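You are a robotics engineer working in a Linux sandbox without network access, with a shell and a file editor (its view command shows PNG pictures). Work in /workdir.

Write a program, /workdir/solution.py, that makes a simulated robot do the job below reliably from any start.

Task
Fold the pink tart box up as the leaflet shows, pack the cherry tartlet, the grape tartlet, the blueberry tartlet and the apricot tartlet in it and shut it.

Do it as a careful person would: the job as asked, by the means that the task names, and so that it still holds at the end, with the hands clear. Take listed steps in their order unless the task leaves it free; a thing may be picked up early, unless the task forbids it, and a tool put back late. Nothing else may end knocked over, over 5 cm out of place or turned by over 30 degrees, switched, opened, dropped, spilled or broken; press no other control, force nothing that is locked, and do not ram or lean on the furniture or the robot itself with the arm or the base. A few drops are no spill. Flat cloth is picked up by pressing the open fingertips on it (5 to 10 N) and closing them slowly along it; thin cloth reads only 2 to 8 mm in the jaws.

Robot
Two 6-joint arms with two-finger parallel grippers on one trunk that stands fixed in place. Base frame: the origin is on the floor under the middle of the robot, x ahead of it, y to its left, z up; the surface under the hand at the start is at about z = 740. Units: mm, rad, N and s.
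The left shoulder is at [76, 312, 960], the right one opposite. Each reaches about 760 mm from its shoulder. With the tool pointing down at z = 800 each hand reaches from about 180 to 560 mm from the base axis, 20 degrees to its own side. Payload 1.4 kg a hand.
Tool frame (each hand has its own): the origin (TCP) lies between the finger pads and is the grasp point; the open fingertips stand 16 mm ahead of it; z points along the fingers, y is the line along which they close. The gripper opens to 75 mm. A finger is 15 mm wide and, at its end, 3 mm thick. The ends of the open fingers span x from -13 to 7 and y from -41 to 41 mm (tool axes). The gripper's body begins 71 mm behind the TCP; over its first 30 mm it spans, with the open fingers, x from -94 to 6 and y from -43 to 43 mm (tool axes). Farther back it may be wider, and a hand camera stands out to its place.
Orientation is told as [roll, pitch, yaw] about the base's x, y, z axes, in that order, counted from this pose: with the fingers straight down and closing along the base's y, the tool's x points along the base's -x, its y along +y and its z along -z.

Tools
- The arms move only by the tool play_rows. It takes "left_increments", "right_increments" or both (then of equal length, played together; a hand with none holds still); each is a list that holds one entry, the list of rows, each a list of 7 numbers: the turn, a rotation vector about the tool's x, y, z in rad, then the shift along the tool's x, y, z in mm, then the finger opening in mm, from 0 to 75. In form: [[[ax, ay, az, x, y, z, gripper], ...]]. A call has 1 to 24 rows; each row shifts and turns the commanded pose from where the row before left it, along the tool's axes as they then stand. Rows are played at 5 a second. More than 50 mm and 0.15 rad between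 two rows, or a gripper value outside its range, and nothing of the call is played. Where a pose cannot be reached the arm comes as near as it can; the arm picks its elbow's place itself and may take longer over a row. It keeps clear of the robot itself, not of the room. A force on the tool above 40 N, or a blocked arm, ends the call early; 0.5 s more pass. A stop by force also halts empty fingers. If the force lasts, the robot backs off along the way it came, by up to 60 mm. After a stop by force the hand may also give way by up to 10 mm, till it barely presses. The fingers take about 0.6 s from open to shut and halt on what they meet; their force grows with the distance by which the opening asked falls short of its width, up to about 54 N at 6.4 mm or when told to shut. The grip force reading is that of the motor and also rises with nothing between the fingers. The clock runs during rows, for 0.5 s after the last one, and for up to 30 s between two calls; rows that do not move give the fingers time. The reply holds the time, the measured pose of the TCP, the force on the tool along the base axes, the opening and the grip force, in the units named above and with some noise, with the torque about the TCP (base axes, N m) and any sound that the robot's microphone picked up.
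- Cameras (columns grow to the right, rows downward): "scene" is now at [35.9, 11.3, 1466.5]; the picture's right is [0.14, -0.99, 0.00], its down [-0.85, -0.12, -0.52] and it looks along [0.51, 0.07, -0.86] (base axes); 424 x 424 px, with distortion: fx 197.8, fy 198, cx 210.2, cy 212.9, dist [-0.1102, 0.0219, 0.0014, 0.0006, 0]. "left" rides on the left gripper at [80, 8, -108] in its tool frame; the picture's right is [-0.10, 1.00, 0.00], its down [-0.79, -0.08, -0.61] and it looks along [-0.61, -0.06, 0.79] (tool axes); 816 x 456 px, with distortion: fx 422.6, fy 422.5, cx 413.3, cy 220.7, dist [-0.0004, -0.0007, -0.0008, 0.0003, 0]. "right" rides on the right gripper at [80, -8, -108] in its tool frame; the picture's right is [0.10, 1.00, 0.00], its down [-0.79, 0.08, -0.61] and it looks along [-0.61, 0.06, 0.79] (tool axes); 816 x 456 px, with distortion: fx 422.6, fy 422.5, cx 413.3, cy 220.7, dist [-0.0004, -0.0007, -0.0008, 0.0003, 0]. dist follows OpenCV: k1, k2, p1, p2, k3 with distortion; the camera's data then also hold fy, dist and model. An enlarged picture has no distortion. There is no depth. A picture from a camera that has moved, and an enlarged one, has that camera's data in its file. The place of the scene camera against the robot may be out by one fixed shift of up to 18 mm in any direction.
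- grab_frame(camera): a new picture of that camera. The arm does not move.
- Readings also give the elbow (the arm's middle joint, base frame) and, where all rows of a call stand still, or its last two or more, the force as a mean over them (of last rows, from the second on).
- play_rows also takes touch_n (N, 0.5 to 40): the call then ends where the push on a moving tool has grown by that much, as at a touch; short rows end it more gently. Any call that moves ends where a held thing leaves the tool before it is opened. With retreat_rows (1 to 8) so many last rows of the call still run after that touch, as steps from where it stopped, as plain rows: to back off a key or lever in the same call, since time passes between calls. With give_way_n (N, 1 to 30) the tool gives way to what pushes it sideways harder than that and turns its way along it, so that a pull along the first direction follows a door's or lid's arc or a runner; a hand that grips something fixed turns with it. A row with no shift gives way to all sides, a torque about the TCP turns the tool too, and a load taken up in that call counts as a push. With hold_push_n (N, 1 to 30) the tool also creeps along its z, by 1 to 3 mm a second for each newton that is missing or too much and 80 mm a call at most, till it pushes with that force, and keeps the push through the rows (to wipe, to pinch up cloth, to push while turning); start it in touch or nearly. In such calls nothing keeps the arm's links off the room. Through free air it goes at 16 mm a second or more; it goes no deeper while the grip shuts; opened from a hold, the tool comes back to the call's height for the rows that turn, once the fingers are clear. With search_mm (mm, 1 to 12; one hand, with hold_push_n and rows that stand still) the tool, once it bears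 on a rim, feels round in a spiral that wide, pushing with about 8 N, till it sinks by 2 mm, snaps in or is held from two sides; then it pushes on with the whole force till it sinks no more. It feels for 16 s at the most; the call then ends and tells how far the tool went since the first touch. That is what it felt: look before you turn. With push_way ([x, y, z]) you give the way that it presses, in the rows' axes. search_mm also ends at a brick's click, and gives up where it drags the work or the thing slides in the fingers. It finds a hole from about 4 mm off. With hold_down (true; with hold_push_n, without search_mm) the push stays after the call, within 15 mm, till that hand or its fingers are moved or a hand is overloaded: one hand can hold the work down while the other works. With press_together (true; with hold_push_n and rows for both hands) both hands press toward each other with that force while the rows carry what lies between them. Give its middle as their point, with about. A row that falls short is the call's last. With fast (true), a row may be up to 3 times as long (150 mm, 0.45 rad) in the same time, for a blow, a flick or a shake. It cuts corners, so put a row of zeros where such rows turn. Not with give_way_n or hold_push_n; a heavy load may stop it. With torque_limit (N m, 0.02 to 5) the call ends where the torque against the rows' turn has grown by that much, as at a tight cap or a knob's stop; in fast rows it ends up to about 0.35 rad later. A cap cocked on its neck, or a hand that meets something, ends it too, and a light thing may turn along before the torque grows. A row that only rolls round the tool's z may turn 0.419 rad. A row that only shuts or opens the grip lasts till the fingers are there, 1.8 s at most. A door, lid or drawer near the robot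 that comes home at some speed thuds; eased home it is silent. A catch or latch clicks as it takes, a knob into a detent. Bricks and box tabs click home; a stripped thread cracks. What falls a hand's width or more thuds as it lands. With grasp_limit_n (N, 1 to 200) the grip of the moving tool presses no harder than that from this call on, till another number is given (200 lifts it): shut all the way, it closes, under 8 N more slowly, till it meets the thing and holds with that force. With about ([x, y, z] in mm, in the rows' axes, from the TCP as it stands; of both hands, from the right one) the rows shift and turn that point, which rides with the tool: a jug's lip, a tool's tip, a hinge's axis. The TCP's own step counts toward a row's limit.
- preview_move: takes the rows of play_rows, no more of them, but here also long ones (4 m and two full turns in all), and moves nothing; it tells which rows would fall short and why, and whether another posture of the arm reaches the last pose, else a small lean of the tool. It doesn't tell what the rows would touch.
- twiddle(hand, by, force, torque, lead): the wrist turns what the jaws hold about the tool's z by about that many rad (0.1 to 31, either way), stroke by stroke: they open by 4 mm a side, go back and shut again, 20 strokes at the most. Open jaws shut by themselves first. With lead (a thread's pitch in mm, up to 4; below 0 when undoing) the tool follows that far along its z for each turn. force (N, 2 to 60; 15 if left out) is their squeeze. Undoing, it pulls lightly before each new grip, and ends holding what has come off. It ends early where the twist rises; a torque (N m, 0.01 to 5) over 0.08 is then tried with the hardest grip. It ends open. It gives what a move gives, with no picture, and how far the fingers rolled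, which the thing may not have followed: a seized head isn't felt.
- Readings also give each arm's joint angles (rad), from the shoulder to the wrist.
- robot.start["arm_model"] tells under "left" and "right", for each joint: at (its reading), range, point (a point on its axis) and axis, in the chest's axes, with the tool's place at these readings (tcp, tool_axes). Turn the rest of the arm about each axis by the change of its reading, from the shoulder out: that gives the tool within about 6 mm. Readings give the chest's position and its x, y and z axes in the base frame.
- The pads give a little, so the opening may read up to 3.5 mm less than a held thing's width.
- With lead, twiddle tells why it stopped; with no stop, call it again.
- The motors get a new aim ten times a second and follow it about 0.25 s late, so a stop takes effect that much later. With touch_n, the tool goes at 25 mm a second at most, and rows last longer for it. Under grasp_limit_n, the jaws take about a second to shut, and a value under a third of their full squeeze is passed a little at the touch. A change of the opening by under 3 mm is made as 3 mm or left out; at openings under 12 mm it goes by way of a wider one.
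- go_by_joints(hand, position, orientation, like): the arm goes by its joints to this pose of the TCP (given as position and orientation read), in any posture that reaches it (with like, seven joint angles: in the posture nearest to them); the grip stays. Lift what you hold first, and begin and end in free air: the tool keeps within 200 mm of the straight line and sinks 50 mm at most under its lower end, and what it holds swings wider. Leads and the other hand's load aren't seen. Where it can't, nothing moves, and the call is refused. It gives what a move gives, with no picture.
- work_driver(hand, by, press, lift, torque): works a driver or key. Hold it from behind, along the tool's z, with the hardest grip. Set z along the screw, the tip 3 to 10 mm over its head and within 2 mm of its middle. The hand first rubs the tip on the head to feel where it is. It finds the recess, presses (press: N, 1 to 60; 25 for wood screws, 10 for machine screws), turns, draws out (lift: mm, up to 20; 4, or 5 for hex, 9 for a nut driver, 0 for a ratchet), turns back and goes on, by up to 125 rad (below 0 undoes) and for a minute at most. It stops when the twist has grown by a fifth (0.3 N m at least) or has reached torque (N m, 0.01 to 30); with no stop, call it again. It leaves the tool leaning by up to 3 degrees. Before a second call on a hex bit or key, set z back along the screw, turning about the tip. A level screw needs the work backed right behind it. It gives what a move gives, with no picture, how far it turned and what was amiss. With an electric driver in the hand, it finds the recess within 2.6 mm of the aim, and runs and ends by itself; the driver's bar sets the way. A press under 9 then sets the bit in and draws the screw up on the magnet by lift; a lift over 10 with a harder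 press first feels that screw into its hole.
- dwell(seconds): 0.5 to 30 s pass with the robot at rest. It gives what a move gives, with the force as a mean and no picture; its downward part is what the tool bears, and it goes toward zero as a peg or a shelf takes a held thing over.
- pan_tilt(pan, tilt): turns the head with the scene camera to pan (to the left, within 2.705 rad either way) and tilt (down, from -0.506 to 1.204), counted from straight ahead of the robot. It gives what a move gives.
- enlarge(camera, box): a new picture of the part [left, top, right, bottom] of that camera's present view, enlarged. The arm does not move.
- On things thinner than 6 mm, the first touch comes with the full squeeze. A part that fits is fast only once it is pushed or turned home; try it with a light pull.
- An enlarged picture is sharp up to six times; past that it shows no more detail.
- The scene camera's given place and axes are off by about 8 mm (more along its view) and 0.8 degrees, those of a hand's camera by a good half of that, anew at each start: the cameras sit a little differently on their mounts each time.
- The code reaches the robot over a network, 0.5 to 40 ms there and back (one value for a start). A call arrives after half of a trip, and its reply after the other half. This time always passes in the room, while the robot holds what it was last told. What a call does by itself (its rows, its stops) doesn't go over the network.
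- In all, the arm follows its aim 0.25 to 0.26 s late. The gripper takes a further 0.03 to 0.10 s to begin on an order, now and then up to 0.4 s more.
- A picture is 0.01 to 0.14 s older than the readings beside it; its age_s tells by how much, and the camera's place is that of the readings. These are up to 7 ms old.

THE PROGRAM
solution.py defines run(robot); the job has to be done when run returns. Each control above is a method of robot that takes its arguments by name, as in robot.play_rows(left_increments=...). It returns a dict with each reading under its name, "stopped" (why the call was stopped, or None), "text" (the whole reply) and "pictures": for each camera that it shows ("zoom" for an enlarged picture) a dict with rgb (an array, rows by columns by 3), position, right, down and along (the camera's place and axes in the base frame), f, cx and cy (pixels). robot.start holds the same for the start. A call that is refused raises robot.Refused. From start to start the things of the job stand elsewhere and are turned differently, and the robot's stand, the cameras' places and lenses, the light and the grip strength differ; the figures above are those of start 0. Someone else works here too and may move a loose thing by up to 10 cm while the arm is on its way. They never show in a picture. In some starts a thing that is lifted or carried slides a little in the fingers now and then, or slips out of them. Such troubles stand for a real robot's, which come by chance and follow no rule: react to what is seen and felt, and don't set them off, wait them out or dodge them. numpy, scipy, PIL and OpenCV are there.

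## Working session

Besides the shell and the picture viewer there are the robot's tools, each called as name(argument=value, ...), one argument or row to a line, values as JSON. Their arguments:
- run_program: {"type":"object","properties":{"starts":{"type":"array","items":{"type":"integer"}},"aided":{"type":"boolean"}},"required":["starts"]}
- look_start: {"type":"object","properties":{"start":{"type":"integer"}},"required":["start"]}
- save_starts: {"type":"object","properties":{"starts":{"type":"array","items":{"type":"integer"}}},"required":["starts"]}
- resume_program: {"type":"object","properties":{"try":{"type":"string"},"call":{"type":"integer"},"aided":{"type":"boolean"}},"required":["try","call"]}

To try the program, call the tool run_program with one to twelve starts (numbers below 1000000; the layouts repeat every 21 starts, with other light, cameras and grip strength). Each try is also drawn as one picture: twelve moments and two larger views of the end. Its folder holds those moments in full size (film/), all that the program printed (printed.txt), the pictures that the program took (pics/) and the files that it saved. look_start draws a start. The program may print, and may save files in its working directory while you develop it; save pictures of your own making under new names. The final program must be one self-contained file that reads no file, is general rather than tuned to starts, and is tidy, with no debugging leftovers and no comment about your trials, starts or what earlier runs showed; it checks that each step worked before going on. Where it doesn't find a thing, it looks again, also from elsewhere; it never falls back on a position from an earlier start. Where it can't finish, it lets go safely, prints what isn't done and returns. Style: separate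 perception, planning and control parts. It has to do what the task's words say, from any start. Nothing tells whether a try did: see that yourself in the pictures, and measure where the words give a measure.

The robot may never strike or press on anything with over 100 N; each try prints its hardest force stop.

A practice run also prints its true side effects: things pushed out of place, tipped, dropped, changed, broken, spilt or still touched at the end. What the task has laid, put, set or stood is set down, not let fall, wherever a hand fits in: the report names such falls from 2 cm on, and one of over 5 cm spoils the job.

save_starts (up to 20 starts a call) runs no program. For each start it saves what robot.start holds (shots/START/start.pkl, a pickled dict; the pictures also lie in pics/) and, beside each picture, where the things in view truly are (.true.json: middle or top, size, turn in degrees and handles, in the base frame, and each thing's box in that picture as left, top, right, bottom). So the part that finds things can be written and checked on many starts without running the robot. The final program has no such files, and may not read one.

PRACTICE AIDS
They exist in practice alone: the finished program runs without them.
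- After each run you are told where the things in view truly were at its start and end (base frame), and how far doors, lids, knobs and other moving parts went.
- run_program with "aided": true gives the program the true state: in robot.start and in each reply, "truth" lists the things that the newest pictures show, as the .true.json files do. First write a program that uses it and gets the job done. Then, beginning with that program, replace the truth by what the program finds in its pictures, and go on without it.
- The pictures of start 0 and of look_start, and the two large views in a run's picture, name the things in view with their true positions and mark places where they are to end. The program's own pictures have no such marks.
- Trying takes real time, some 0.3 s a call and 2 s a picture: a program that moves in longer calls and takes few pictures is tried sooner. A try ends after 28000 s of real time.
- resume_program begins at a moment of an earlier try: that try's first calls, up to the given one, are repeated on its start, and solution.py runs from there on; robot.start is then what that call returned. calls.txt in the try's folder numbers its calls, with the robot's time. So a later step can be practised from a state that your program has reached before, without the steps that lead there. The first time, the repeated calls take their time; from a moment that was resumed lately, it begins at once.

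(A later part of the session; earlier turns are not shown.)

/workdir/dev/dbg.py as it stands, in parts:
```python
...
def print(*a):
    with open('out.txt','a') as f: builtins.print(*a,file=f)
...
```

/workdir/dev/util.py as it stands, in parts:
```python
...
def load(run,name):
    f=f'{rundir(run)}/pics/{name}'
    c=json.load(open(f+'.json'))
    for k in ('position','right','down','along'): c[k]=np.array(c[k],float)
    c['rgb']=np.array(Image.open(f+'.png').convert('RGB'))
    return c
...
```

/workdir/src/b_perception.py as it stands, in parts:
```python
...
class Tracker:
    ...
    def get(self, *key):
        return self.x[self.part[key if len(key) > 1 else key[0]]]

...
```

```bash
cd /workdir; cat src/b_perception.py | head -330
```

```text
# ======================================================================================
# Perception
# ======================================================================================

def scan(*ranges):
    """Every combination of angles from some ranges.  Each range is (creases that bend alike, from, to)."""
    step = 0.035 if len(ranges) == 1 else 0.07
    choices = itertools.product(*(np.arange(low, high, step) for _, low, high in ranges))
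    return [{crease: angle for (creases, _, _), angle in zip(ranges, choice) for crease in creases} for choice in choices]


class Camera:
    """A picture with its lens.  The pose's axes are right, down and along."""

    def __init__(self, picture):
        self.rgb = np.asarray(picture["rgb"])
        self.focal = vec(picture["f"], picture.get("fy") or picture["f"])
        self.centre = vec(picture["cx"], picture["cy"])
        dist = picture.get("dist")
        self.dist = np.zeros(5) if dist is None else vec(*dist)
        self.given = pose(axes(picture["along"], picture["right"]), picture["position"])
        self.pose = self.given

    def project(self, points):
        local = (points - self.pose[:3, 3]) @ self.pose[:3, :3]
        depth = np.maximum(local[..., 2], 1.0)
        x, y = local[..., 0] / depth, local[..., 1] / depth
        k1, k2, p1, p2, k3 = self.dist
        r2 = np.minimum(x * x + y * y, 4.0)
        gain = 1 + r2 * (k1 + r2 * (k2 + r2 * k3))
        bent = np.stack([x * gain + 2 * p1 * x * y + p2 * (r2 + 2 * x * x),
                         y * gain + p1 * (r2 + 2 * y * y) + 2 * p2 * x * y], -1)
        return bent * self.focal + self.centre

    def slopes(self, points):
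        """Pixels per mm of each point's motion along x, y and z."""
        at = self.project(points)
        return np.stack([self.project(points + 0.1 * axis) - at for axis in np.eye(3)], -1) / 0.1

    def shows(self, pixels, border=3):
        height, width = self.rgb.shape[:2]
        return ((pixels > border) & (pixels < vec(width, height) - 1 - border)).all(-1)


def sample(image, pixels, order=1):
    return map_coordinates(image, [pixels[..., 1], pixels[..., 0]], order=order, mode="nearest")


def image_normals(slopes, tangents, outward):
    along = unit(np.einsum("nij,nj->ni", slopes, tangents))
    normals = along[:, ::-1] * [1, -1]
    return normals * np.sign((normals * np.einsum("nij,nj->ni", slopes, outward)).sum(1))[:, None]


def find_drops(image, pixels, normals, reach, blocked=None):
    """Along each normal, within its reach: where the image falls most steeply, and by how much."""
    steps = np.arange(-np.ceil(reach.max()) - 1.5, np.ceil(reach.max()) + 1.6, 0.5)
    lines = pixels[:, None] + normals[:, None] * steps[:, None]
    beside = 1.5 * normals[:, None, ::-1] * [1, -1]
    profile = (sample(image, lines - beside) + sample(image, lines) + sample(image, lines + beside)) / 3
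    drops, steps = profile[:, :-4] - profile[:, 4:], steps[2:-2]
    if blocked is not None:
        drops = drops * (1 - sample(blocked, lines[:, 2:-2], 0))
    before, peaks, after, steps = drops[:, :-2], drops[:, 1:-1], drops[:, 2:], steps[1:-1]
    peaks = peaks * (peaks >= np.maximum(before, after)) * (np.abs(steps) <= reach[:, None])
    best = np.arange(len(peaks)), (peaks * (1 - 0.5 * (steps / (reach[:, None] + 0.5)) ** 2)).argmax(1)
    shift = 0.5 * (before[best] - after[best]) / np.minimum(before[best] - 2 * peaks[best] + after[best], -1e-6)
    return steps[best[1]] + 0.5 * np.clip(shift, -1, 1), peaks[best]


def points_along(a, b, spacing, inset=1.5):
    length = np.linalg.norm(b - a)
    count = int((length - 2 * inset) / spacing + 0.6)
    shares = (inset + (np.arange(count) + 0.5) / max(count, 1) * (length - 2 * inset)) / length
    return a + shares[:, None] * (b - a)


def make_edge_points():
    """Points on the blank's cut edges and creases: place, direction, panel, edge, kind."""
    edges = []
    for number, panel in enumerate(PANELS.values()):
        edges += [(number, a, b, False) for a, b in panel.cuts]
        if panel.parent:
            ends = [panel.pivot[:2] + panel.axis[:2] * ((end - panel.pivot[:2]) @ panel.axis[:2]) for end in panel.outline[[0, -1]]]
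            edges.append((number, *ends, True))
    rows = np.array([(*point, CARD / 2, *unit(b - a), 0, number, edge, crease)
                     for edge, (number, a, b, crease) in enumerate(edges) for point in points_along(a, b, 5.0)])
    return rows[:, :3], rows[:, 3:6], rows[:, 6].astype(int), rows[:, 7].astype(int), rows[:, 8] > 0


def make_bounds():
    """The planes that enclose each panel: outward normal, distance, and whether the card is pink there."""
    bounds = []
    for panel in PANELS.values():
        planes = [(0, 0, -1, 0, 1), (0, 0, 1, CARD, 1)]
        middles = np.array([(a + b) / 2 for a, b in panel.cuts]).reshape(-1, 2)
        planes += [(*normal, 0, limit, not (np.abs(middles @ normal - limit) < 0.5).any()) for normal, limit in zip(panel.normals, panel.limits)]
        bounds.append(planes + planes[:1] * (10 - len(planes)))
    bounds = np.array(bounds, np.float32)
    return bounds[..., :3], bounds[..., 3], bounds[..., 4] > 0


EDGE_AT, EDGE_ALONG, EDGE_PANEL, EDGE_ID, EDGE_IS_CREASE = make_edge_points()
BOUND_NORMAL, BOUND_LIMIT, BOUND_IS_PINK = make_bounds()
MOVED_BY = np.array([[hinge in lineage(name) for hinge in HINGES] for name in PANELS])


def moved_by(creases):
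    """Which panels these creases move."""
    return MOVED_BY[:, [HINGES.index(crease) for crease in creases]].any(1)


def first_hits(placed, eye, points):
    """Along the sight lines to points: the panel met first, how far before the point, and whether it is pink there."""
    normals = np.einsum("pij,pbj->pbi", placed[:, :3, :3], BOUND_NORMAL).astype(np.float32)
    room = (BOUND_LIMIT - np.einsum("pbi,pi->pb", normals, eye - placed[:, :3, 3])).astype(np.float32)[..., None]
    rates = normals @ unit(points - eye).T.astype(np.float32) + np.float32(1e-9)
    entries = np.where(rates < 0, room / rates, 0)
    entry = entries.max(1)
    entry[(entry > np.where(rates > 0, room / rates, np.inf).min(1)) | (entry <= 0)] = np.inf
    panel, line = entry.argmin(0), np.arange(len(points))
    pink = BOUND_IS_PINK[panel, entries[panel, :, line].argmax(1)] & np.isfinite(entry[panel, line])
    return panel, np.linalg.norm(points - eye, axis=1) - entry[panel, line], pink


def visible_edges(poses, camera, wanted):
    """Of the wanted edge points, those at which pink meets something else: index, place, direction, and the way out of the pink."""
    placed, eye = np.array(list(poses.values())), camera.pose[:3, 3]
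    index, side = np.repeat(np.flatnonzero(wanted), 2), np.tile([[1.0], [-1.0]], (wanted.sum(), 1))
    frames, crease = placed[EDGE_PANEL[index]], EDGE_IS_CREASE[index, None]
    points = np.einsum("nij,nj->ni", frames[:, :3, :3], EDGE_AT[index]) + frames[:, :3, 3]
    along = np.einsum("nij,nj->ni", frames[:, :3, :3], EDGE_ALONG[index])
    across = unit(cross(along, points - eye))
    points += side * CARD / 2 * np.where(crease, across, frames[:, :3, 2])
    depth = (points - eye) @ camera.pose[:3, 2]
    shown = camera.shows(camera.project(points)) & (depth > 30)
    index, points, along, across, crease, depth = (values[shown] for values in (index, points, along, across, crease, depth))
    wide = np.maximum(1.6 * depth[:, None] / camera.focal[0], np.where(crease, 1.8, 1.0))
    near = np.where(crease, wide, 0.3)
    panel, before, pink = (values.reshape(4, -1) for values in
                           first_hits(placed, eye, np.vstack([points + way * across for way in (-wide, -near, near, wide)])))
    hidden = (before > np.where(crease.T, 6, 2.5)) & (panel != EDGE_PANEL[index])
    usable = (pink[0] == pink[1]) & (pink[1] != pink[2]) & (pink[2] == pink[3]) & ~hidden[1:3].any(0)
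    return index[usable], points[usable], along[usable], (across * np.where(pink[0], 1, -1)[:, None])[usable]


def outlines(poses, names=PANELS):
    """The corners of each panel."""
    return [apply(poses[name], [(*corner, z) for corner in PANELS[name].outline for z in (0, CARD)]) for name in names]


def finger_edges(opening):
    """Points, directions and outward normals of the fingers' outline as their own camera sees it."""
    pieces = [((6.5, 2.36, 13.3), (6.5, 6.37, -9.3), 8, EY), ((6.5, 6.97, -12.3), (6.5, 23.56, -52), 10, EY),
              ((6.5, 0.9, 14.26), (6.5, 2.1, 14.26), 3, EZ)]
    if opening > 50:
        pieces += [((-8.68, 0, 12.26), (-19.25, 0, 0.1), 5, -EY), ((-20.25, 0, -1.9), (-42.23, 0, -35), 8, -EY)]
    rows = [np.r_[(point + EY * opening / 2) * side, np.subtract(b, a) * side, outward * side]
            for side in (vec(1, 1, 1), vec(1, -1, 1)) for a, b, count, outward in pieces
            for point in np.linspace(a, b, count)]
    return np.split(np.array(rows), 3, axis=1)


UNCLIPPED = np.float32(np.arange(256) + 30 * np.exp((np.arange(256) - 255) / 10))


def glare(rgb):
    """Where the picture is overexposed, from 0 to 1."""
    return np.clip((rgb.min(2) - np.float32(243)) / 10, 0, 1)


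def pinkness(rgb):
    """An image in which the card's faces are bright, and its cut edges, the table and the robot are dark."""
    return cv2.GaussianBlur(UNCLIPPED[rgb] @ np.float32([1, -2, 1]) + 30 * glare(rgb), (0, 0), 0.8)


def card_odds(rgb, blocked):
    """From -1 where the colour speaks against card to 1 where it speaks for it; 0 where it cannot be told."""
    image, lit = pinkness(rgb), rgb[..., 0] > min(110, np.median(rgb[..., 0]) - 1)
    faintest = np.clip(np.percentile(image[lit], 25) + 22, 20, 38)
    return np.clip((image - faintest) / 12, -1, 1) * (1 - 0.97 * glare(rgb)) * (1 - blocked)


def robot_shapes(tool, joints, opening):
    """Convex pieces that enclose one arm, as (corners, padding)."""
    def block(xs, ys, zs):
        return apply(tool, [(x, y, z) for x in xs for y in ys for z in zs])

    shapes = [(block((-94, 6), (-48, 48), (-101, -60)), 3), (apply(tool, [(-44, 0, -95), (-44, 0, -175)]), 35),
              (apply(tool, [(-20, 0, -125), (80, 0, -120)]), 14), (apply(tool, [(80, 0, -110)]), 24),
              (joints[4:6], 50), (joints[3:5], 55), (joints[2:4], 50), (joints[1:3], 55)]
    for s in (1, -1):
        finger = [(7, 0, 15), (-8, 0, 15), (7, 3, 15), (-8, 3, 15), (7, 0, -62), (7, 27, -62), (-70, 0, -62), (-70, 27, -62)]
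        shapes.append((apply(tool, (finger + EY * opening / 2) * [1, s, 1]), 2))
    return shapes


BALL = np.vstack([np.eye(3), -np.eye(3), unit(np.indices((2, 2, 2)).reshape(3, -1).T - 0.5)])


def paint_shapes(camera, shapes):
    mask = np.zeros(camera.rgb.shape[:2], np.uint8)
    for corners, padding in shapes:
        cloud = (corners[:, None] + padding * BALL).reshape(-1, 3) if padding else corners
        depth = (cloud - camera.pose[:3, 3]) @ camera.pose[:3, 2]
        if (depth > 15).sum() >= 3:
            pixels = np.clip(camera.project(cloud[depth > 15]), -8000, 8000).astype(np.int32)
            cv2.fillConvexPoly(mask, cv2.convexHull(pixels), 1)
    return mask


def top_pixels(camera, corner, size, scale, height=TABLE):
    """Where a level grid lies in the picture: its rows run along x from the corner, its columns along y."""
    grid = np.indices((size[0] // scale, size[1] // scale)).transpose(1, 2, 0) * scale + corner
    return camera.project(np.dstack([grid, np.full(grid.shape[:2], height)])).astype(np.float32)


def top_view(camera, pixels):
    return cv2.remap(camera.rgb, pixels[..., 0], pixels[..., 1], cv2.INTER_LINEAR).astype(np.float32)


def find_box(camera, blocked, near, angles, yaws):
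    """Place and turn of the box on the table, and how well a pink patch there has its shape (up to 1).

    The shape is the one that the box would show near a place, with its creases at these angles.
    """
    corner, scale, half, eye = vec(-250, -1000), 4, 95, camera.pose[:3, 3]
    pixels = top_pixels(camera, corner, (1300, 2000), scale)
    view = (sample(card_odds(camera.rgb, blocked), pixels) * camera.shows(pixels)).astype(np.float32)
    found = []
    for yaw in yaws:
        shape = np.zeros((2 * half + 1, 2 * half + 1), np.float32)
        for corners in outlines(fold(pose(turn(EZ * yaw), (*near, TABLE)), angles)):
            shadow = eye + (corners - eye) * (TABLE - eye[2]) / (corners[:, 2:] - eye[2])
            cv2.fillConvexPoly(shape, cv2.convexHull(np.round((shadow[:, :2] - near) / scale + half).astype(np.int32)[:, ::-1]), 1)
        ring = cv2.dilate(shape, np.ones((13, 13))) - shape
        _, score, _, (column, row) = cv2.minMaxLoc(cv2.matchTemplate(view, shape / shape.sum() - ring / ring.sum(), cv2.TM_CCORR))
        found.append((score / 2, *(corner + scale * (vec(row, column) + half)), yaw))
    score, *place = max(found)
    return place, score


OUTLINE_DEPTH = 4.0
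FILLINGS = vec((0.82, 0.16, 0.0), (0.02, 0.82, -0.7), (0.18, -0.03, 0.08), (0.35, 0.95, -2.2))
FILLING_SPREADS = vec((0.17, 0.1, 0.25), (0.08, 0.13, 0.33), (0.1, 0.15, 0.25), (0.18, 0.22, 0.4))


def find_tartlets(camera, blocked, middle, span):
    """For each kind of tartlet that shows within a span of a place: where the middle of its rim is.

    A tartlet is a ring of crust; its kind is told by the redness, yellowness and roughness of what fills it.
    """
    scale, height, corner = 2, TABLE + BOARD + TART_HEIGHT - OUTLINE_DEPTH, middle[:2] - span
    pixels = top_pixels(camera, corner, (2 * span, 2 * span), scale, height)
    red, green, blue = np.log(top_view(camera, pixels) + 12).transpose(2, 0, 1)
    shown = (camera.shows(pixels) & (sample(blocked, pixels, 0) == 0)).astype(np.float32)
    x, y = scale * (np.indices((37, 37)) - 18)
    radius, sector = np.hypot(x, y), np.floor(np.arctan2(y, x) / (np.pi / 4)) % 8

    def mean(image, where):
        return cv2.filter2D(image, -1, (where / where.sum()).astype(np.float32))

    crust = np.clip(red - blue, 0, 1.1)
    rims = np.array([mean(crust, (sector == k) & (abs(radius - 23.5) < 2.5)) for k in range(8)])
    around = np.array([mean(np.maximum(crust, 0.8 * (1 - shown)), (sector == k) & (abs(radius - 33) < 2.5)) for k in range(8)])
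    roundness = np.sort(rims - around, 0)[3:6].mean(0) - np.maximum(0.7 - np.sort(rims, 0)[1], 0) - (mean(shown, radius < 24) < 0.8)
    roughness = np.abs(green - cv2.GaussianBlur(green, (0, 0), 2))
    filling, ring = (np.dstack([mean(red - green, where), mean(green - blue, where)]) for where in (radius < 15, abs(radius - 23.5) < 2.5))
    looks = np.dstack([filling, np.log(np.maximum(2 * mean(roughness, radius < 15), 0.07))])
    odd = np.array([np.linalg.norm((looks - usual) / spread, axis=2) for usual, spread in zip(FILLINGS, FILLING_SPREADS)])
    scores = np.minimum(roundness, 0.2 + 0.3 * roundness) - 0.04 * odd - (odd > 4.5) - (np.linalg.norm(filling - ring, axis=2) < 0.1)
    found, grid = {}, corner + scale * np.indices(roundness.shape).transpose(1, 2, 0)
    while scores.max() > 0.04:
        kind, row, column = np.unravel_index(scores.argmax(), scores.shape)
        place, share = fit_tartlet(camera, blocked, vec(*grid[row, column], height))
        if share > 0.55:
            found[TARTLETS[kind]], scores[kind] = place + EZ * OUTLINE_DEPTH, -1
        scores[:, np.linalg.norm(grid - grid[row, column], axis=2) < (45 if share > 0.55 else 12)] = -1
    return found


def fit_tartlet(camera, blocked, guess):
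    """The middle of a tartlet's rim from its outline, and the share of that outline that fits.

    The outline's radius may be a little off, too; a filling that is more orange than the crust counts as crust.
    """
    angles = np.linspace(0, 2 * np.pi, 90, endpoint=False)
    outward = np.c_[np.cos(angles), np.sin(angles), 0 * angles]
    rgb = camera.rgb.astype(np.float32)
    image = cv2.GaussianBlur(100 * np.log((rgb[..., 0] + 40) / (rgb[..., 2] + 40)), (0, 0), 1.0)
    image = np.minimum(image, np.median(sample(image, camera.project(guess + 24 * outward))) + 8)
    change, doubt, share = np.zeros(4), vec(10, 10, 6, 0.35), 0.0
    for reach in (12, 9, 6, 4, 3, 3):
        points = guess + change[:3] + (TART_RADIUS + change[3]) * outward
        pixels = camera.project(points)
        wall_shows = (unit(camera.pose[:3, 3] - points) * (outward - TART_TAPER * EZ)).sum(1) > 0
        seen = camera.shows(pixels) & (sample(blocked, pixels, 0) == 0) & ~wall_shows
        if seen.sum() < 15:
            return guess, 0.0
        slopes = camera.slopes(points[seen])
        normals = image_normals(slopes, cross(EZ, outward[seen]), outward[seen])
        pull = np.einsum("ni,nij->nj", normals, slopes)
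        size = np.linalg.norm(pull, axis=1)
        miss, drop = find_drops(image, pixels[seen], normals, reach * np.linalg.norm(pull[:, :2], axis=1), blocked)
        pull, miss, step = np.c_[pull, (pull * outward[seen]).sum(1)] / size[:, None], miss / size, np.zeros(4)
        for _ in range(4):
            weights = (drop > 6) * 0.5 / (1 + ((miss - pull @ step) / max(2, reach / 2)) ** 2) ** 2
            step = np.linalg.solve(np.diag(doubt ** -2.0) + pull.T @ (pull * weights[:, None]), pull.T @ (weights * miss) - change / doubt ** 2)
        change, share = change + step, ((drop > 6) & (np.abs(miss - pull @ step) < 1.6)).mean()
    return guess + change[:3], share


WOBBLE = vec(0.0015, 0.0015, 0.002, 0.003, 0.003, 0.003)
WOBBLE_REACH = 0.8


class Tracker:
    """Kalman filter over the arms' and cameras' errors and the box's place and crease angles."""

    def __init__(self, chains):
        self.chains = chains
        spreads = {"head": [12] * 3 + [0.012] * 3, "box": [20, 20, 0.1, 0.0005, 0.0005, 0.05], "creases": [0.002] * len(HINGES)}
        for hand in HANDS:
            spreads.update({(hand, "joints"): [0.03] * 6, (hand, "wobble"): WOBBLE,
                            (hand, "base"): [8, 8, 5, 0.015, 0.015, 0.002], (hand, "mount"): [4] * 3 + [0.007] * 3})
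        ends = np.cumsum([len(spread) for spread in spreads.values()])
        self.part = {key: np.arange(end - len(spread), end) for (key, spread), end in zip(spreads.items(), ends)}
        self.cov = np.diag(np.concatenate(list(spreads.values())) ** 2)
```

```bash
cd /workdir; cat src/b_perception.py | tail -n +331
```

```text
        self.x = np.zeros(len(self.cov))
        self.x[self.part["box"][2]] = TABLE
        self.seen_at = {hand: np.zeros(6) for hand in HANDS}

    def get(self, *key):
        return self.x[self.part[key if len(key) > 1 else key[0]]]

    # ---- what is believed ----

    def box(self):
        values = self.get("box")
        return pose(turn(EZ * values[5]) @ turn([*values[3:5], 0]), values[:3])

    def angles(self):
        return dict(zip(HINGES, self.get("creases")))

    def panels(self):
        return fold(self.box(), self.angles())

    def is_locked(self):
        """Whether the tabs hold the front wall: without them it springs back from upright."""
        return self.angles()["front"] > 1.35

    def arm_errors(self, hand, q):
        """The arm's true base pose, and what to add to its joint readings near posture q."""
        base = self.get(hand, "base")
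        lasting = np.exp(-np.linalg.norm(q - self.seen_at[hand]) / WOBBLE_REACH)
        return (pose(position=base[:3]) @ turn_about(self.chains[hand].points[0], base[3:]),
                self.get(hand, "joints") + lasting * self.get(hand, "wobble"))

    def links(self, hand, q):
        base, offsets = self.arm_errors(hand, q)
        tool, points, directions = self.chains[hand].links(q + offsets)
        return base @ tool, apply(base, points), directions @ base[:3, :3].T

    def solve(self, hand, goal, near):
        """Joint readings at which the tool truly stands at a pose, and the miss."""
        base, offsets = self.arm_errors(hand, near)
        q, miss = self.chains[hand].solve(np.linalg.inv(base) @ goal, near + offsets)
        return q - self.arm_errors(hand, q - offsets)[1], miss

    def mount(self, hand):
        s = 1 if hand == "left" else -1
        error = self.get(hand, "mount")
        return pose(turn(error[3:]) @ axes((-0.609, -0.06 * s, 0.791), (-0.097 * s, 0.995, 0)), vec(80, 8 * s, -108) + error[:3])

    def place(self, camera, source, q=None):
        """Set a camera's pose to the believed one; return the filter's entries that move it, and their twists."""
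        if source == "head":
            error = self.get("head")
            camera.pose = pose(position=error[:3]) @ turn_about(camera.given[:3, 3], error[3:]) @ camera.given
            return self.part["head"], rigid_twists(camera.pose[:3, 3])
        tool, points, directions = self.links(source, q)
        camera.pose = tool @ self.mount(source)
        joints = hinge_twist(points, directions)
        return (np.concatenate([self.part[source, key] for key in ("joints", "wobble", "base", "mount")]),
                np.vstack([joints, joints, rigid_twists(points[0]), rigid_twists(camera.pose[:3, 3], tool[:3, :3])]))

    # ---- what has been done ----

    def reset(self, index, value, spread):
        self.x[index] = value
        self.cov[index, :] = self.cov[:, index] = 0
        self.cov[index, index] = np.square(spread)

    def expect(self, crease, angle, spread):
        self.reset(self.part["creases"][HINGES.index(crease)], angle, spread)

    def disturb(self, shift, twist, by=(0, 0, 0)):
        """Allow for what a hand may have done to the box, and to those raised panels that nothing holds."""
        index = self.part["box"][[0, 1, 5]]
        self.x[index] += by
        self.cov[index, index] += np.square([shift, shift, twist])
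        held = HELD_BY_TABS if self.is_locked() else ()
        for index, (crease, angle) in zip(self.part["creases"], self.angles().items()):
            self.cov[index, index] += 0.025 ** 2 * (abs(angle) > 0.1 and crease not in held)

    def arm_moved(self, hand, q):
        lasting = np.exp(-np.linalg.norm(q - self.seen_at[hand]) / WOBBLE_REACH) * 0.9
        index = self.part[hand, "wobble"]
        self.x[index] *= lasting
        self.cov[index, :] *= lasting
        self.cov[:, index] *= lasting
        self.cov[index, index] += (1 - lasting ** 2) * WOBBLE ** 2
        self.seen_at[hand] = q.copy()

    # ---- what is seen ----

    def update(self, measure, reaches):
        """Iterated, robust update.  measure(reach, cov) gives rows of (jacobian, miss, spread, weight)."""
        prior, information = self.x.copy(), np.linalg.inv(self.cov)
        total = information
        for reach in reaches:
            jacobian, miss, spread, weight = measure(reach)
            step = np.zeros_like(prior)
            for scale in (max(1.0, reach / 2), max(1.0, reach / 4), max(1.0, reach / 8)):
                left = (miss - jacobian @ step) / spread
                weights = weight / (spread * scale) ** 2 / (1 + (left / (1.5 * scale)) ** 2) ** 2
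                total = information + jacobian.T @ (jacobian * weights[:, None])
                step = np.linalg.solve(total, jacobian.T @ (weights * miss) - information @ (self.x - prior))
            self.x = self.x + step
        self.cov = np.linalg.inv(total)
        self.cov = (self.cov + self.cov.T) / 2
        return np.abs(miss - jacobian @ step) < 2.5 * spread

    def see_fingers(self, camera, hand, opening):
        """Find how the hand's camera sits from the outline of its own fingers."""
        darkness = -cv2.GaussianBlur(camera.rgb.astype(np.float32).mean(2), (0, 0), 0.7)
        points, along, outward = finger_edges(opening)

        def measure(reach):
            camera.pose = self.mount(hand)
            slopes = camera.slopes(points)
            normals = image_normals(slopes, along, outward)
            miss, drop = find_drops(darkness, camera.project(points), normals, np.full(len(points), reach))
            pull = np.einsum("ni,nij->nj", normals, slopes)
            jacobian = np.zeros((len(points), len(self.x)))
            jacobian[:, self.part[hand, "mount"]] = -np.hstack([pull, cross(points, pull)]) @ rigid_twists(camera.pose[:3, 3]).T
            return jacobian, miss, np.full(len(points), 0.5), 0.5 * (drop > 15)

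        return self.update(measure, (35, 25, 15, 8, 4, 2, 2)).mean()

    def edges_in_view(self, camera, poses, blocked, panels):
        """Of the chosen panels' edge points that the camera sees: index, place, pixel, normal, slopes and depth."""
        index, points, along, outward = visible_edges(poses, camera, panels[EDGE_PANEL])
        pixels = camera.project(points)
        keep = sample(blocked, pixels, 0) == 0
        slopes, depth = camera.slopes(points[keep]), (points[keep] - camera.pose[:3, 3]) @ camera.pose[:3, 2]
        return index[keep], points[keep], pixels[keep], image_normals(slopes, along[keep], outward[keep]), slopes, depth

    def align(self, camera, blocked, panels):
        """Move the box, by some 3 cm at most, to where the edges of these panels best part the pink from the rest."""
        _, points, _, outward = visible_edges(self.panels(), camera, panels[EDGE_PANEL])
        if len(points) < 10:
            return
        image, middle, few = pinkness(camera.rgb), points.mean(0), slice(None, None, len(points) // 120 + 1)
        shifts, found = 3.0 * (np.indices((21, 21, 1)).reshape(3, -1).T - (10, 10, 0)), []
        for twist in np.arange(-0.15, 0.151, 0.025):
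            turned = turn_about(middle, EZ * twist)
            inner, outer = (camera.project(apply(turned, (points + way * outward)[few]) + shifts[:, None]) for way in (-2.5, 2.5))
            gains = np.clip((sample(image, inner, 0) - sample(image, outer, 0)) / 18, 0, 1) - 0.3
            scores = (gains * camera.shows(inner) * (1 - sample(blocked, outer, 0))).sum(1) - 0.1 * np.linalg.norm(shifts, axis=1)
            found.append((scores.max() - 20 * abs(twist), twist, *(apply(turned, self.box()[:3, 3]) + shifts[scores.argmax()])))
        _, twist, *place = max(found)
        way = (place - self.box()[:3, 3])[:2]
        self.disturb(3 + 0.3 * np.linalg.norm(way), 0.02 + 0.3 * abs(twist), (*way, twist))

    def choose(self, camera, blocked, candidates):
        """Of several settings of some creases, the one whose area and edges the picture bears out best."""
        image, moved, scores = pinkness(camera.rgb), moved_by(candidates[0]), []
        names, poses, angles = np.array(list(PANELS)), self.panels(), self.angles()
        scale = np.linalg.norm(np.vstack(outlines(poses, names[moved])).mean(0) - camera.pose[:3, 3]) / camera.focal[0]
        odds = card_odds(camera.rgb, blocked | paint_shapes(camera, [(corners, 0) for corners in outlines(poses, names[~moved])]))
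        for candidate in candidates:
            poses = fold(self.box(), {**angles, **candidate})
            area = odds[paint_shapes(camera, [(corners, 0) for corners in outlines(poses, names[moved])]) > 0].sum() * scale ** 2
            index, _, pixels, normals, _, depth = self.edges_in_view(camera, poses, blocked, moved)
            drop = find_drops(image, pixels, normals, 0.8 + 0.9 * camera.focal[0] / depth, blocked)[1] if len(index) else depth
            surprise = sum(abs(angle - angles[crease]) for crease, angle in candidate.items())
            scores.append(area / 25 + (np.clip(drop / 18, 0, 1) - 0.4).sum() - 2 * surprise)
        self.last_scores = np.array(scores)
        return candidates[int(np.argmax(scores))]

    def see_box(self, camera, source, q, blocked, ignore=()):
        """Fit the box's edges in a picture.  Returns how many edge points fit, and how many are in view."""
        image = pinkness(camera.rgb)
        cap = np.ones(len(self.x))
        cap[self.part["creases"]] = np.minimum(0.08 / np.sqrt(np.diag(self.cov)[self.part["creases"]]), 1)
        doubt, last = self.cov * np.outer(cap, cap), {}

        def measure(reach):
            entries, twists = self.place(camera, source, q)
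            poses = self.panels()
            index, points, pixels, normals, slopes, depth = self.edges_in_view(camera, poses, blocked, ~moved_by(ignore))
            jacobian = np.zeros((len(index), len(self.x)))
            if len(index) == 0:
                last.update(index=index, found=np.zeros(0, bool), pixels=pixels, normals=pixels, miss=depth)
                return jacobian, depth, depth, depth
            pull = np.einsum("ni,nij->nj", normals, slopes)
            lines = np.hstack([pull, cross(points, pull)])
            creases = np.array([hinge_twist(apply(poses[name], PANELS[name].pivot), poses[name][:3, :3] @ PANELS[name].axis)
                                for name in HINGES])
            jacobian[:, entries] = -lines @ twists.T
            jacobian[:, self.part["box"]] = lines @ rigid_twists(poses["base"][:3, 3]).T
            jacobian[:, self.part["creases"]] = lines @ creases.T * MOVED_BY[EDGE_PANEL[index]]
            spread = np.hypot(0.4, np.where(EDGE_IS_CREASE[index], 0.6, 0.25) * camera.focal[0] / depth)
            unsure = np.sqrt(np.einsum("ni,ij,nj->n", jacobian, doubt, jacobian))
            miss, drop = find_drops(image, pixels, normals, np.minimum(3 * unsure + 3 * spread, reach + spread), blocked)
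            found = drop > 6
            crowd = np.bincount(EDGE_ID[index], found)[EDGE_ID[index]]
            last.update(index=index, found=found, pixels=pixels, normals=normals, miss=miss)
            return jacobian, miss, spread, found / (1 + crowd / 4)

        fits = self.update(measure, (70, 45, 30, 20, 12, 7, 4, 2, 2)) & last["found"]
        self.place(camera, source, q)
        self.last_fit = dict(last, fits=fits)
        return fits.sum(), len(fits)

    def explain(self, camera, source, q, blocked, scans, coarse):
        """Like see_box, but first each scan's best setting is taken for its creases, after a coarse search if asked for."""
        unknown = [crease for scan in scans for crease in scan[0]]
        self.place(camera, source, q)
        if coarse:
            self.align(camera, blocked, ~moved_by(unknown))
        if scans:
            doubt = self.cov.copy()
            self.see_box(camera, source, q, blocked, unknown)
            self.cov = doubt
        for scan in scans:
            for crease, angle in self.choose(camera, blocked, scan).items():
                self.expect(crease, angle, 0.25)
        return self.see_box(camera, source, q, blocked)


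class Eyes:
    """Takes the pictures and keeps the tracker up to date with them."""

    def __init__(self, robot, arms, tracker):
        self.robot, self.arms, self.tracker = robot, arms, tracker
        self.wide, self.carrying = None, False

    def turn_head(self, point):
        self.robot.pan_tilt(pan=float(np.arctan2(point[1], point[0])), tilt=1.05)

    def find_box(self):
        """Look for the box all over the table.  Returns whether it was found."""
        self.wide, tracker = Camera(self.robot.grab_frame(camera="scene")["pictures"]["scene"]), self.tracker
        tracker.place(self.wide, "head")
        yaws = np.radians(np.arange(-180, 180, 4))
        place, score = find_box(self.wide, self.robot_mask(self.wide, "head"), (400, -150), tracker.angles(), yaws)
        if score > 0.45:
            tracker.reset(tracker.part["box"][[0, 1, 5]], place, [15, 15, 0.05])
        return score > 0.45

    def zoom(self, point, radius):
        """The head's enlarged view of what lies within a radius of a point."""
        half = max(36, radius * self.wide.focal[0] / ((point - self.wide.pose[:3, 3]) @ self.wide.pose[:3, 2]))
        middle = np.clip(self.wide.project(point), half, len(self.wide.rgb) - 1 - half)
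        box = [int(v) for v in (*(middle - half), *(middle + half))]
        camera = Camera(self.robot.enlarge(camera="scene", box=box)["pictures"]["zoom"])
        self.tracker.place(camera, "head")
        return camera

    def hand_view(self, hand):
        camera = Camera(self.robot.grab_frame(camera=hand)["pictures"][hand])
        self.tracker.arm_moved(hand, self.arms[hand].q)
        self.tracker.place(camera, hand, self.arms[hand].q)
        return camera

    def robot_mask(self, camera, source):
        """Where the arms, and a tartlet that the left one carries, are in a picture."""
        shapes = [(apply(self.tracker.links("left", self.arms["left"].q)[0], [(0, 0, 8)]), 34)] if self.carrying else []
        for hand, arm in self.arms.items():
            own = robot_shapes(*self.tracker.links(hand, arm.q)[:2], arm.opening)
            shapes += own if hand != source else own[:1] + own[-2:]
        return paint_shapes(camera, shapes)

    def fit(self, camera, source, scans=()):
        """Update the box from a picture.  Each scan lists the possible settings of creases whose angles are open.

        Returns the share of the edges in view that fit; where that is too small, nothing is changed.
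        """
        tracker, q = self.tracker, None if source == "head" else self.arms[source].q
        before, blocked, outcomes = (tracker.x, tracker.cov), self.robot_mask(camera, source), []
        for coarse in (False, True):
            tracker.x, tracker.cov = (values.copy() for values in before)
            fitting, seen = tracker.explain(camera, source, q, blocked, scans, coarse)
            outcomes.append((2 * fitting - seen - 10 * coarse, fitting, seen, (tracker.x, tracker.cov)))
            if fitting >= 0.88 * seen:
                break
        _, fitting, seen, after = max(outcomes, key=lambda outcome: outcome[0])
        self.last_share = fitting / max(seen, 1), fitting, len(outcomes)
        tracker.x, tracker.cov = after if fitting > 0.5 * seen + 4 else before
        tracker.place(camera, source, q)
        return fitting / seen if seen >= 25 else float(source != "head")

    def look(self, hand, scans=()):
        return self.fit(self.hand_view(hand), hand, scans)

    def look_from_head(self, along, radius, scans=()):
        """Look at what lies within a radius of a point on the box's long axis."""
        return self.fit(self.zoom(apply(self.tracker.box(), (0, along, 20)), radius), "head", scans)

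    def see_tartlets(self, source, middle, span, with_box=False):
        camera = self.zoom(middle, span) if source == "head" else self.hand_view(source)
        if with_box:
            self.fit(camera, source)
        return find_tartlets(camera, self.robot_mask(camera, source), middle, span)

    def check_mount(self, hand):
        camera = self.hand_view(hand)
        self.tracker.see_fingers(camera, hand, self.arms[hand].opening)
        self.tracker.place(camera, hand, self.arms[hand].q)
        return self.fit(camera, hand)
```

```bash
cd /workdir; cat dev/dbg.py; cat dev/e.py; cat mk.sh; cat dev/lk.sh
```

```text
# ---- development only ----
import pickle, time, os, builtins, sys, traceback
def print(*a):
    with open('out.txt','a') as f: builtins.print(*a,file=f)
TN={'near side':'right side','far side':'left side','near front ear':'right front ear','far front ear':'left front ear','near back ear':'right back ear','far back ear':'left back ear','front':'front wall','rim':'wall top','inner':'inner wall','back':'back wall','lid':'lid','flap':'lid flap','near wing':'right lid wing','far wing':'left lid wing'}
def ab(n): return ''.join(w[0] for w in n.split()).upper() if ' ' in n else n
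class Log:
    def __init__(s,robot):
        s.r=robot; s.log=[]; s.start=robot.start; s.Refused=robot.Refused; s.truth={}; s.clock=0; s.n=0; s.take(robot.start); s.said={}; s.verbose=False; s.last={}
    def take(s,r):
        s.now={t['name']:t for t in r.get('truth') or []}; s.truth.update(s.now); s.clock=r.get('clock',s.clock); s.last=r
    def __getattr__(s,n):
        f=getattr(s.r,n)
        def g(**k):
            r=f(**k); s.take(r); s.n+=1
            s.log.append((n,k,{a:b for a,b in r.items() if a not in('pictures','text')}))
            for w in r.get('text','').split('\n'):
                if len(w)<300 and re.search('sound|heard|click|thud|microphone',w): print('   SOUND',s.n,w,[a for a in r if re.search('sound|hear|click|micro',a)])
            return r
        return g
    def tart(s,k):
        t=s.truth.get(k+' tartlet'); b=s.truth.get('pink tart box')
        if not t: return ''
        return f"{t['centre']} inbox{(vec(*t['centre'])-[*b['centre'][:2],740])@turn(EZ*np.radians(b['yaw']-180))} tilt{t['tilt']}"+('' if k+' tartlet' in s.now else ' (old)')
    def ang(s,k):
        t=s.truth.get('pink tart box '+TN[k]); return t['now'] if t else np.nan
    def tr(s,full=False):
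        """what changed in the truth"""
        b=s.now.get('pink tart box'); o=''
        if b:
            t=f"({b['centre'][0]:.0f},{b['centre'][1]:.0f},{b['centre'][2]-740:.0f})y{(b['yaw']%360)-180:.0f}"+(f"t{b['tilt']}" if b['tilt'] else '')
            if full or t!=s.said.get('box'): o=t+' '
            s.said['box']=t
        for k,v in TN.items():
            t=s.now.get('pink tart box '+v)
            if t and (abs(t['now']-s.said.get(k,0))>0.9 or full and abs(t['now'])>1): o+=f"{ab(k)}={t['now']:.0f} "; s.said[k]=t['now']
        return o
def overlay(T,cam,name):
    im=np.ascontiguousarray(cam.rgb.copy()); f=T.last_fit
    for p,ok in zip(f['pixels'],f['fits']): cv2.circle(im,tuple(np.round(p).astype(int)),1,(0,255,0) if ok else (0,0,255),-1)
    cv2.imwrite(name+'.jpg',im[...,::-1],[cv2.IMWRITE_JPEG_QUALITY,88])
def caller():
    for f in traceback.extract_stack()[::-1]:
        if f.name not in ('caller','play','move','follow','fit','look','look_from_head','check_mount','dplay','dfit'): return f.name
def state_of(J):
    return dict(T={k:v for k,v in J.tracker.__dict__.items() if k not in('chains','see_fingers')},arms={h:{k:v for k,v in a.__dict__.items() if k!='chain'} for h,a in J.arms.items()},clicks=J.motion.clicks,wide=J.eyes.wide and J.eyes.wide.__dict__,
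                chains={h:a.chain.__dict__ for h,a in J.arms.items()},job={k:v for k,v in J.__dict__.items() if k not in('motion','arms','tracker','eyes','R') and not callable(v)})
def restore(J,s):
    J.tracker.__dict__.update(s['T']); J.__dict__.update(s['job']); J.motion.clicks=s.get('clicks',0)
    J.__dict__.setdefault('vacated',[])
    for h,a in J.arms.items(): a.__dict__.update(s['arms'][h]); a.chain.__dict__.update(s['chains'][h])
    J.eyes.wide=Camera.__new__(Camera); J.eyes.wide.__dict__.update(s['wide'])
def mark(J,tag=''):
    R=J.R; pickle.dump(dict(state_of(J),n=R.n,truth=R.truth,clock=R.clock),open(f'cp{R.n}.pkl','wb')); print(f'== CP {R.n} t={R.clock:.0f} {tag} | {R.tr(True)}')
def resumed(J):
    """load the checkpoint that belongs to this moment"""
    import glob
    R=J.R
    if R.clock<1: return None
    for f in sorted(glob.glob('/workdir/runs/*/cp*.pkl'),reverse=True):
        s=pickle.load(open(f,'rb'))
        if abs(s['clock']-R.clock)<1.5 and abs(s['arms']['right']['opening']-R.start['right_opening'])<2 and np.abs(np.array(R.start['right_joint angles'])[Chain.USED]-s['arms']['right']['motors']).max()<0.012:
            restore(J,s); R.n=s['n']; R.truth={**s['truth'],**R.truth}; print('resumed',f); return s['n']
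    raise SystemExit('no checkpoint '+str((R.clock,R.start['right_opening'],R.start['right_joint angles'])))
def instrument(J,R):
    J.R=R; M,E,T=J.motion,J.eyes,J.tracker; play,fit=M.play,E.fit; dry=type(R.r).__name__=='Fake'
    def dplay(tracks,free=False,**k):
        if dry: [R.r.low(T.links(h,q)[0],op,min(M.arms[h].chain.margin(q),q[2]-0.3)) for h in tracks for q,_,op in tracks[h]]
        try: play(tracks,free,**k)
        finally:
            t=R.tr()
            if (not free and R.verbose) or ('=' in t):
                o=f'#{R.n} {caller()}'
                for h in tracks:
                    a=M.arms[h]; Bi=np.linalg.inv(T.box()); to=Bi@M.tool(h); w=a.opening
                    tips=sorted((apply(to,TIP+s*EY*w/2) for s in (1,-1)),key=lambda p:np.linalg.norm(p[:2]-[0,-100]))
                    f=lambda v:'['+' '.join(f'{x:.0f}' for x in v)+']'
                    o+=f" {h[0]}"+(f(tips[0])+f(tips[1]) if w>8 else f(apply(to,TIP)))+f" e{f(apply(to,TIP)-apply(Bi@M.aim(h),TIP))} F{f(a.force)} g{w:.0f}/{R.last.get(h+'_grip_force',0):.0f}"
                print(o,'|',t)
    def dfit(cam,source,scans=()):
        K=[k for s in scans for k in s[0]]
        if dry:
            for k in K*(source!='head'): T.expect(k,DRY(k,T.angles()[k]),0.01)
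            return 1
        pickle.dump(dict(state_of(J),cam=dict(cam.__dict__,rgb=cv2.imencode('.png',cam.rgb)[1]),source=source,scans=scans,truth={k:R.ang(k) for k in TN},box=R.truth.get('pink tart box')),open(f'look{R.n:04d}.pkl','wb'))
        r=fit(cam,source,scans); overlay(T,cam,f'o{R.n:04d}_{source}'); b=T.get('box'); tb=R.truth.get('pink tart box'); sh=E.last_share
        if tb and sh[0]>0.85 and sh[1]>60: J.gauge=b[[0,1,5]]-vec(*tb['centre'][:2],np.radians(tb['yaw']%360-180))
        bad=' '.join(f'{ab(k)}={np.degrees(v):.0f}/{R.ang(k):.0f}'+'!'*bool(abs(np.degrees(v)-R.ang(k))>6) for k,v in T.angles().items() if k in K or abs(np.degrees(v)-R.ang(k))>4)
        e=f"err({b[0]-tb['centre'][0]:.0f},{b[1]-tb['centre'][1]:.0f},{np.degrees(b[5])-(tb['yaw']%360-180):.0f})" if tb else f'est({b[0]:.0f},{b[1]:.0f},{np.degrees(b[5]):.0f})'
        print(f'  look#{R.n} {source[0]} {sh[0]:.2f} {sh[1]}{"c"*(sh[2]-1)} {e} {bad}'+(' score' if scans else ''))
        return r
    st=E.see_tartlets
    def dst(source,middle,span,with_box=False):
        if dry: return {k:getattr(J,'put',{}).get(k,vec(*R.truth[k+' tartlet']['centre'][:2],771)) for k in TARTLETS}
        f=st(source,middle,span,with_box)
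        print(f'  tarts#{R.n} {source[0]}',*(f"{k[0]}{p.round().astype(int)}e{(p-R.truth.get(k+' tartlet',dict(centre=p))['centre']-9*EZ).round().astype(int)}" for k,p in f.items()))
        return f
    E.see_tartlets=dst
    if dry:
        sd=J.set_down_tartlet
        def dsd(goal,*a):
            J.put={**getattr(J,'put',{}),J.kind:goal()}; sd(goal,*a)
        J.set_down_tartlet=dsd
    M.play,E.fit=dplay,dfit
    if dry: T.see_fingers=lambda *a: 1
def DRY(k,a): return 0.7 if k=='front' else min(1.62,a*2+0.25)
def run(robot):
    np.set_printoptions(precision=2,suppress=True,linewidth=200)
    R=Log(robot); J=Job(R); instrument(J,R)
    try: exp(J,resumed(J))
    except Failed as e:
        print('FAILED',e,[f.name+':'+str(f.lineno) for f in traceback.extract_tb(e.__traceback__)][1:]); 
        if type(robot).__name__=='Fake': raise
    finally: pickle.dump(R.log,open('log.pkl','wb')); print('END',R.n,R.clock,R.tr(True))
def exp(J,n):
    tasks=J.tasks()
    for k in range(getattr(J,'stage',0),len(tasks)):
        J.R.verbose=k>0; J.carry_out(*tasks[k]); J.stage=k+1; mark(J,tasks[k][0])
        if k==STOP: raise Failed('stop')
STOP=99
#!/bin/bash
cd /workdir; cat src/[a-z]_*.py dev/dbg.py dev/e.py > solution.py; python3 solution.py; date
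#!/bin/bash
# doubtful looks, troubles and checkpoints
for d in "$@"; do echo "### $d"; awk '/^== CP/{sub(/ \|.*/,""); printf "\n%s:",$0; next} /^  look/{ if ($0~/!/ || $3<0.8) {sub(/^  look/,""); sub(/ score/,""); printf " [%s]",$0}; next} /^#|^squeeze|^  (held|over|down|set|grasp|tarts)|SOUND|^slope/{next} {printf "\n   %s",$0}' $d/out.txt | cut -c1-${W:-700}; echo; done
```

```bash
cd /workdir; cat > tmp/g.py <<'E'
import pickle,sys
L=pickle.load(open(sys.argv[1]+'/log.pkl','rb'))
off=int(sys.argv[4]) if len(sys.argv)>4 else 0
for i in range(int(sys.argv[2]),int(sys.argv[3])+1):
    n,k,r=L[i-1-off]
    rows=k.get('left_increments')
    print(i,n,len(rows[0]) if rows else '',rows[0][-1][-1] if rows else '',k.get('grasp_limit_n'),'t',r.get('clock'),r.get('left_opening'),r.get('left_grip_force'),r.get('left_position'),r.get('stopped'))
E
python3 tmp/g.py runs/080_start32 559 576; python3 tmp/g.py runs/080_start32 584 598; grep -h "held" runs/0[78]*/out.txt | awk '{print $2,$3}' | sort -n | tr '\n' ';'
```

```text
559 grab_frame   None t None None None None None
560 play_rows 3 72.0 None t 938.2 71.9 0.2 [338.0, 257.6, 768.7] None
561 play_rows 1 72.0 None t 938.9 71.9 0.0 [345.5, 254.4, 773.6] None
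562 play_rows 1 72.0 None t 939.6 71.9 0.1 [338.5, 257.4, 773.4] None
563 play_rows 3 58.0 200 t 941.0 57.9 0.1 [336.9, 258.4, 773.3] None
564 play_rows 7 0 3.5 t 943.8 41.4 7.4 [334.7, 259.2, 773.5] None
565 play_rows 7 0 3.5 t 945.7 41.4 6.6 [334.6, 259.2, 773.5] None
566 play_rows 4 0.0 None t 947.0 42.1 0.7 [346.2, 258.0, 808.8] None
567 play_rows 20 0.0 None t 951.6 39.2 8.5 [421.0, -96.1, 832.5] None
568 grab_frame   None t None None None None None
569 play_rows 4 0.0 None t 953.7 38.9 6.8 [413.6, -90.3, 781.3] None
570 play_rows 1 0.0 None t 954.4 38.9 6.8 [420.1, -93.9, 791.9] None
571 play_rows 1 0.0 None t 955.1 38.9 6.6 [420.6, -94.3, 796.8] None
572 play_rows 1 0.0 None t 956.2 39.3 5.8 [405.5, -77.8, 767.9] None
573 play_rows 4 0.0 None t 957.6 39.4 6.8 [413.7, -87.4, 765.4] None
574 play_rows 1 0.0 None t 958.3 39.4 6.1 [418.9, -92.5, 764.9] None
575 play_rows 4 58.0 3.5 t 960.2 58.3 0.0 [419.4, -92.2, 765.8] None
576 play_rows 7 75.0 200 t 962.6 75.0 0.2 [418.6, -72.8, 826.5] None
584 play_rows 3 72.0 None t 973.5 72.0 0.0 [262.7, 299.6, 769.4] None
585 play_rows 1 72.0 None t 974.2 72.0 0.0 [269.9, 298.9, 776.8] None
586 play_rows 1 72.0 None t 975.0 72.0 0.0 [266.0, 298.9, 774.8] None
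587 play_rows 3 58.0 200 t 976.3 58.0 0.0 [264.9, 299.3, 774.1] None
588 play_rows 7 0 3.5 t 979.1 46.2 3.3 [264.5, 299.4, 773.6] None
589 play_rows 7 0 3.5 t 981.0 46.2 2.7 [264.6, 299.4, 773.6] None
590 play_rows 4 0.0 None t 982.3 46.2 3.2 [270.8, 299.7, 811.6] None
591 play_rows 22 0.0 None t 987.3 46.2 2.9 [355.6, -94.6, 832.2] None
592 grab_frame   None t None None None None None
593 play_rows 4 0.0 None t 988.7 46.2 2.4 [352.9, -92.0, 789.2] None
594 play_rows 1 0.0 None t 989.5 46.2 3.0 [350.1, -91.9, 783.4] None
595 play_rows 1 0.0 None t 990.2 46.2 2.5 [354.4, -98.1, 794.5] None
596 play_rows 1 0.0 None t 990.9 46.2 3.1 [351.2, -91.6, 783.5] None
597 play_rows 4 0.0 None t 992.2 46.1 3.3 [353.6, -93.9, 767.8] None
598 play_rows 1 0.0 None t 992.9 46.2 2.7 [353.6, -93.7, 767.4] None
41.4 6.6;42.6 6.0;42.9 5.3;43.2 6.1;43.3 5.2;43.5 5.5;43.6 4.8;43.9 5.6;44.1 3.7;44.1 5.2;44.3 4.5;44.3 4.7;44.3 4.9;44.3 5.6;44.5 3.9;44.9 3.9;45.2 2.9;45.4 3.9;46.2 2.7;46.4 3.0;46.8 3.4;47.2 1.7;47.2 2.1;47.2 2.3;47.2 2.8;47.2 3.3;47.4 2.0;47.4 2.2;47.5 1.9;47.5 1.9;47.5 2.0;47.5 2.0;47.5 2.0;47.5 2.2;47.5 2.2;47.5 2.2;47.5 2.3;47.5 2.3;47.5 2.3;47.5 2.3;47.5 2.4;47.5 2.4;47.5 2.4;47.5 2.4;47.5 2.4;47.5 2.5;47.5 2.5;47.5 2.5;47.5 2.5;47.5 2.5;47.5 2.6;47.5 2.6;47.5 2.6;47.5 2.6;47.5 2.6;47.5 2.6;47.5 2.6;47.5 2.6;47.5 2.6;47.5 2.6;47.5 2.7;47.5 2.7;47.5 2.7;47.5 2.7;47.5 2.8;47.5 2.8;47.5 2.8;47.5 2.9;47.5 2.9;47.5 3.0;47.5 3.0;47.5 3.0;47.5 3.1;47.5 3.1;47.5 3.1;47.5 3.2;47.5 3.2;47.5 3.3;47.5 3.3;47.6 2.4;47.7 1.7;47.7 2.2;47.7 2.3;47.7 2.3;47.7 2.5;47.7 2.6;47.7 3.0;47.9 2.0;47.9 2.2;47.9 2.4;
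```

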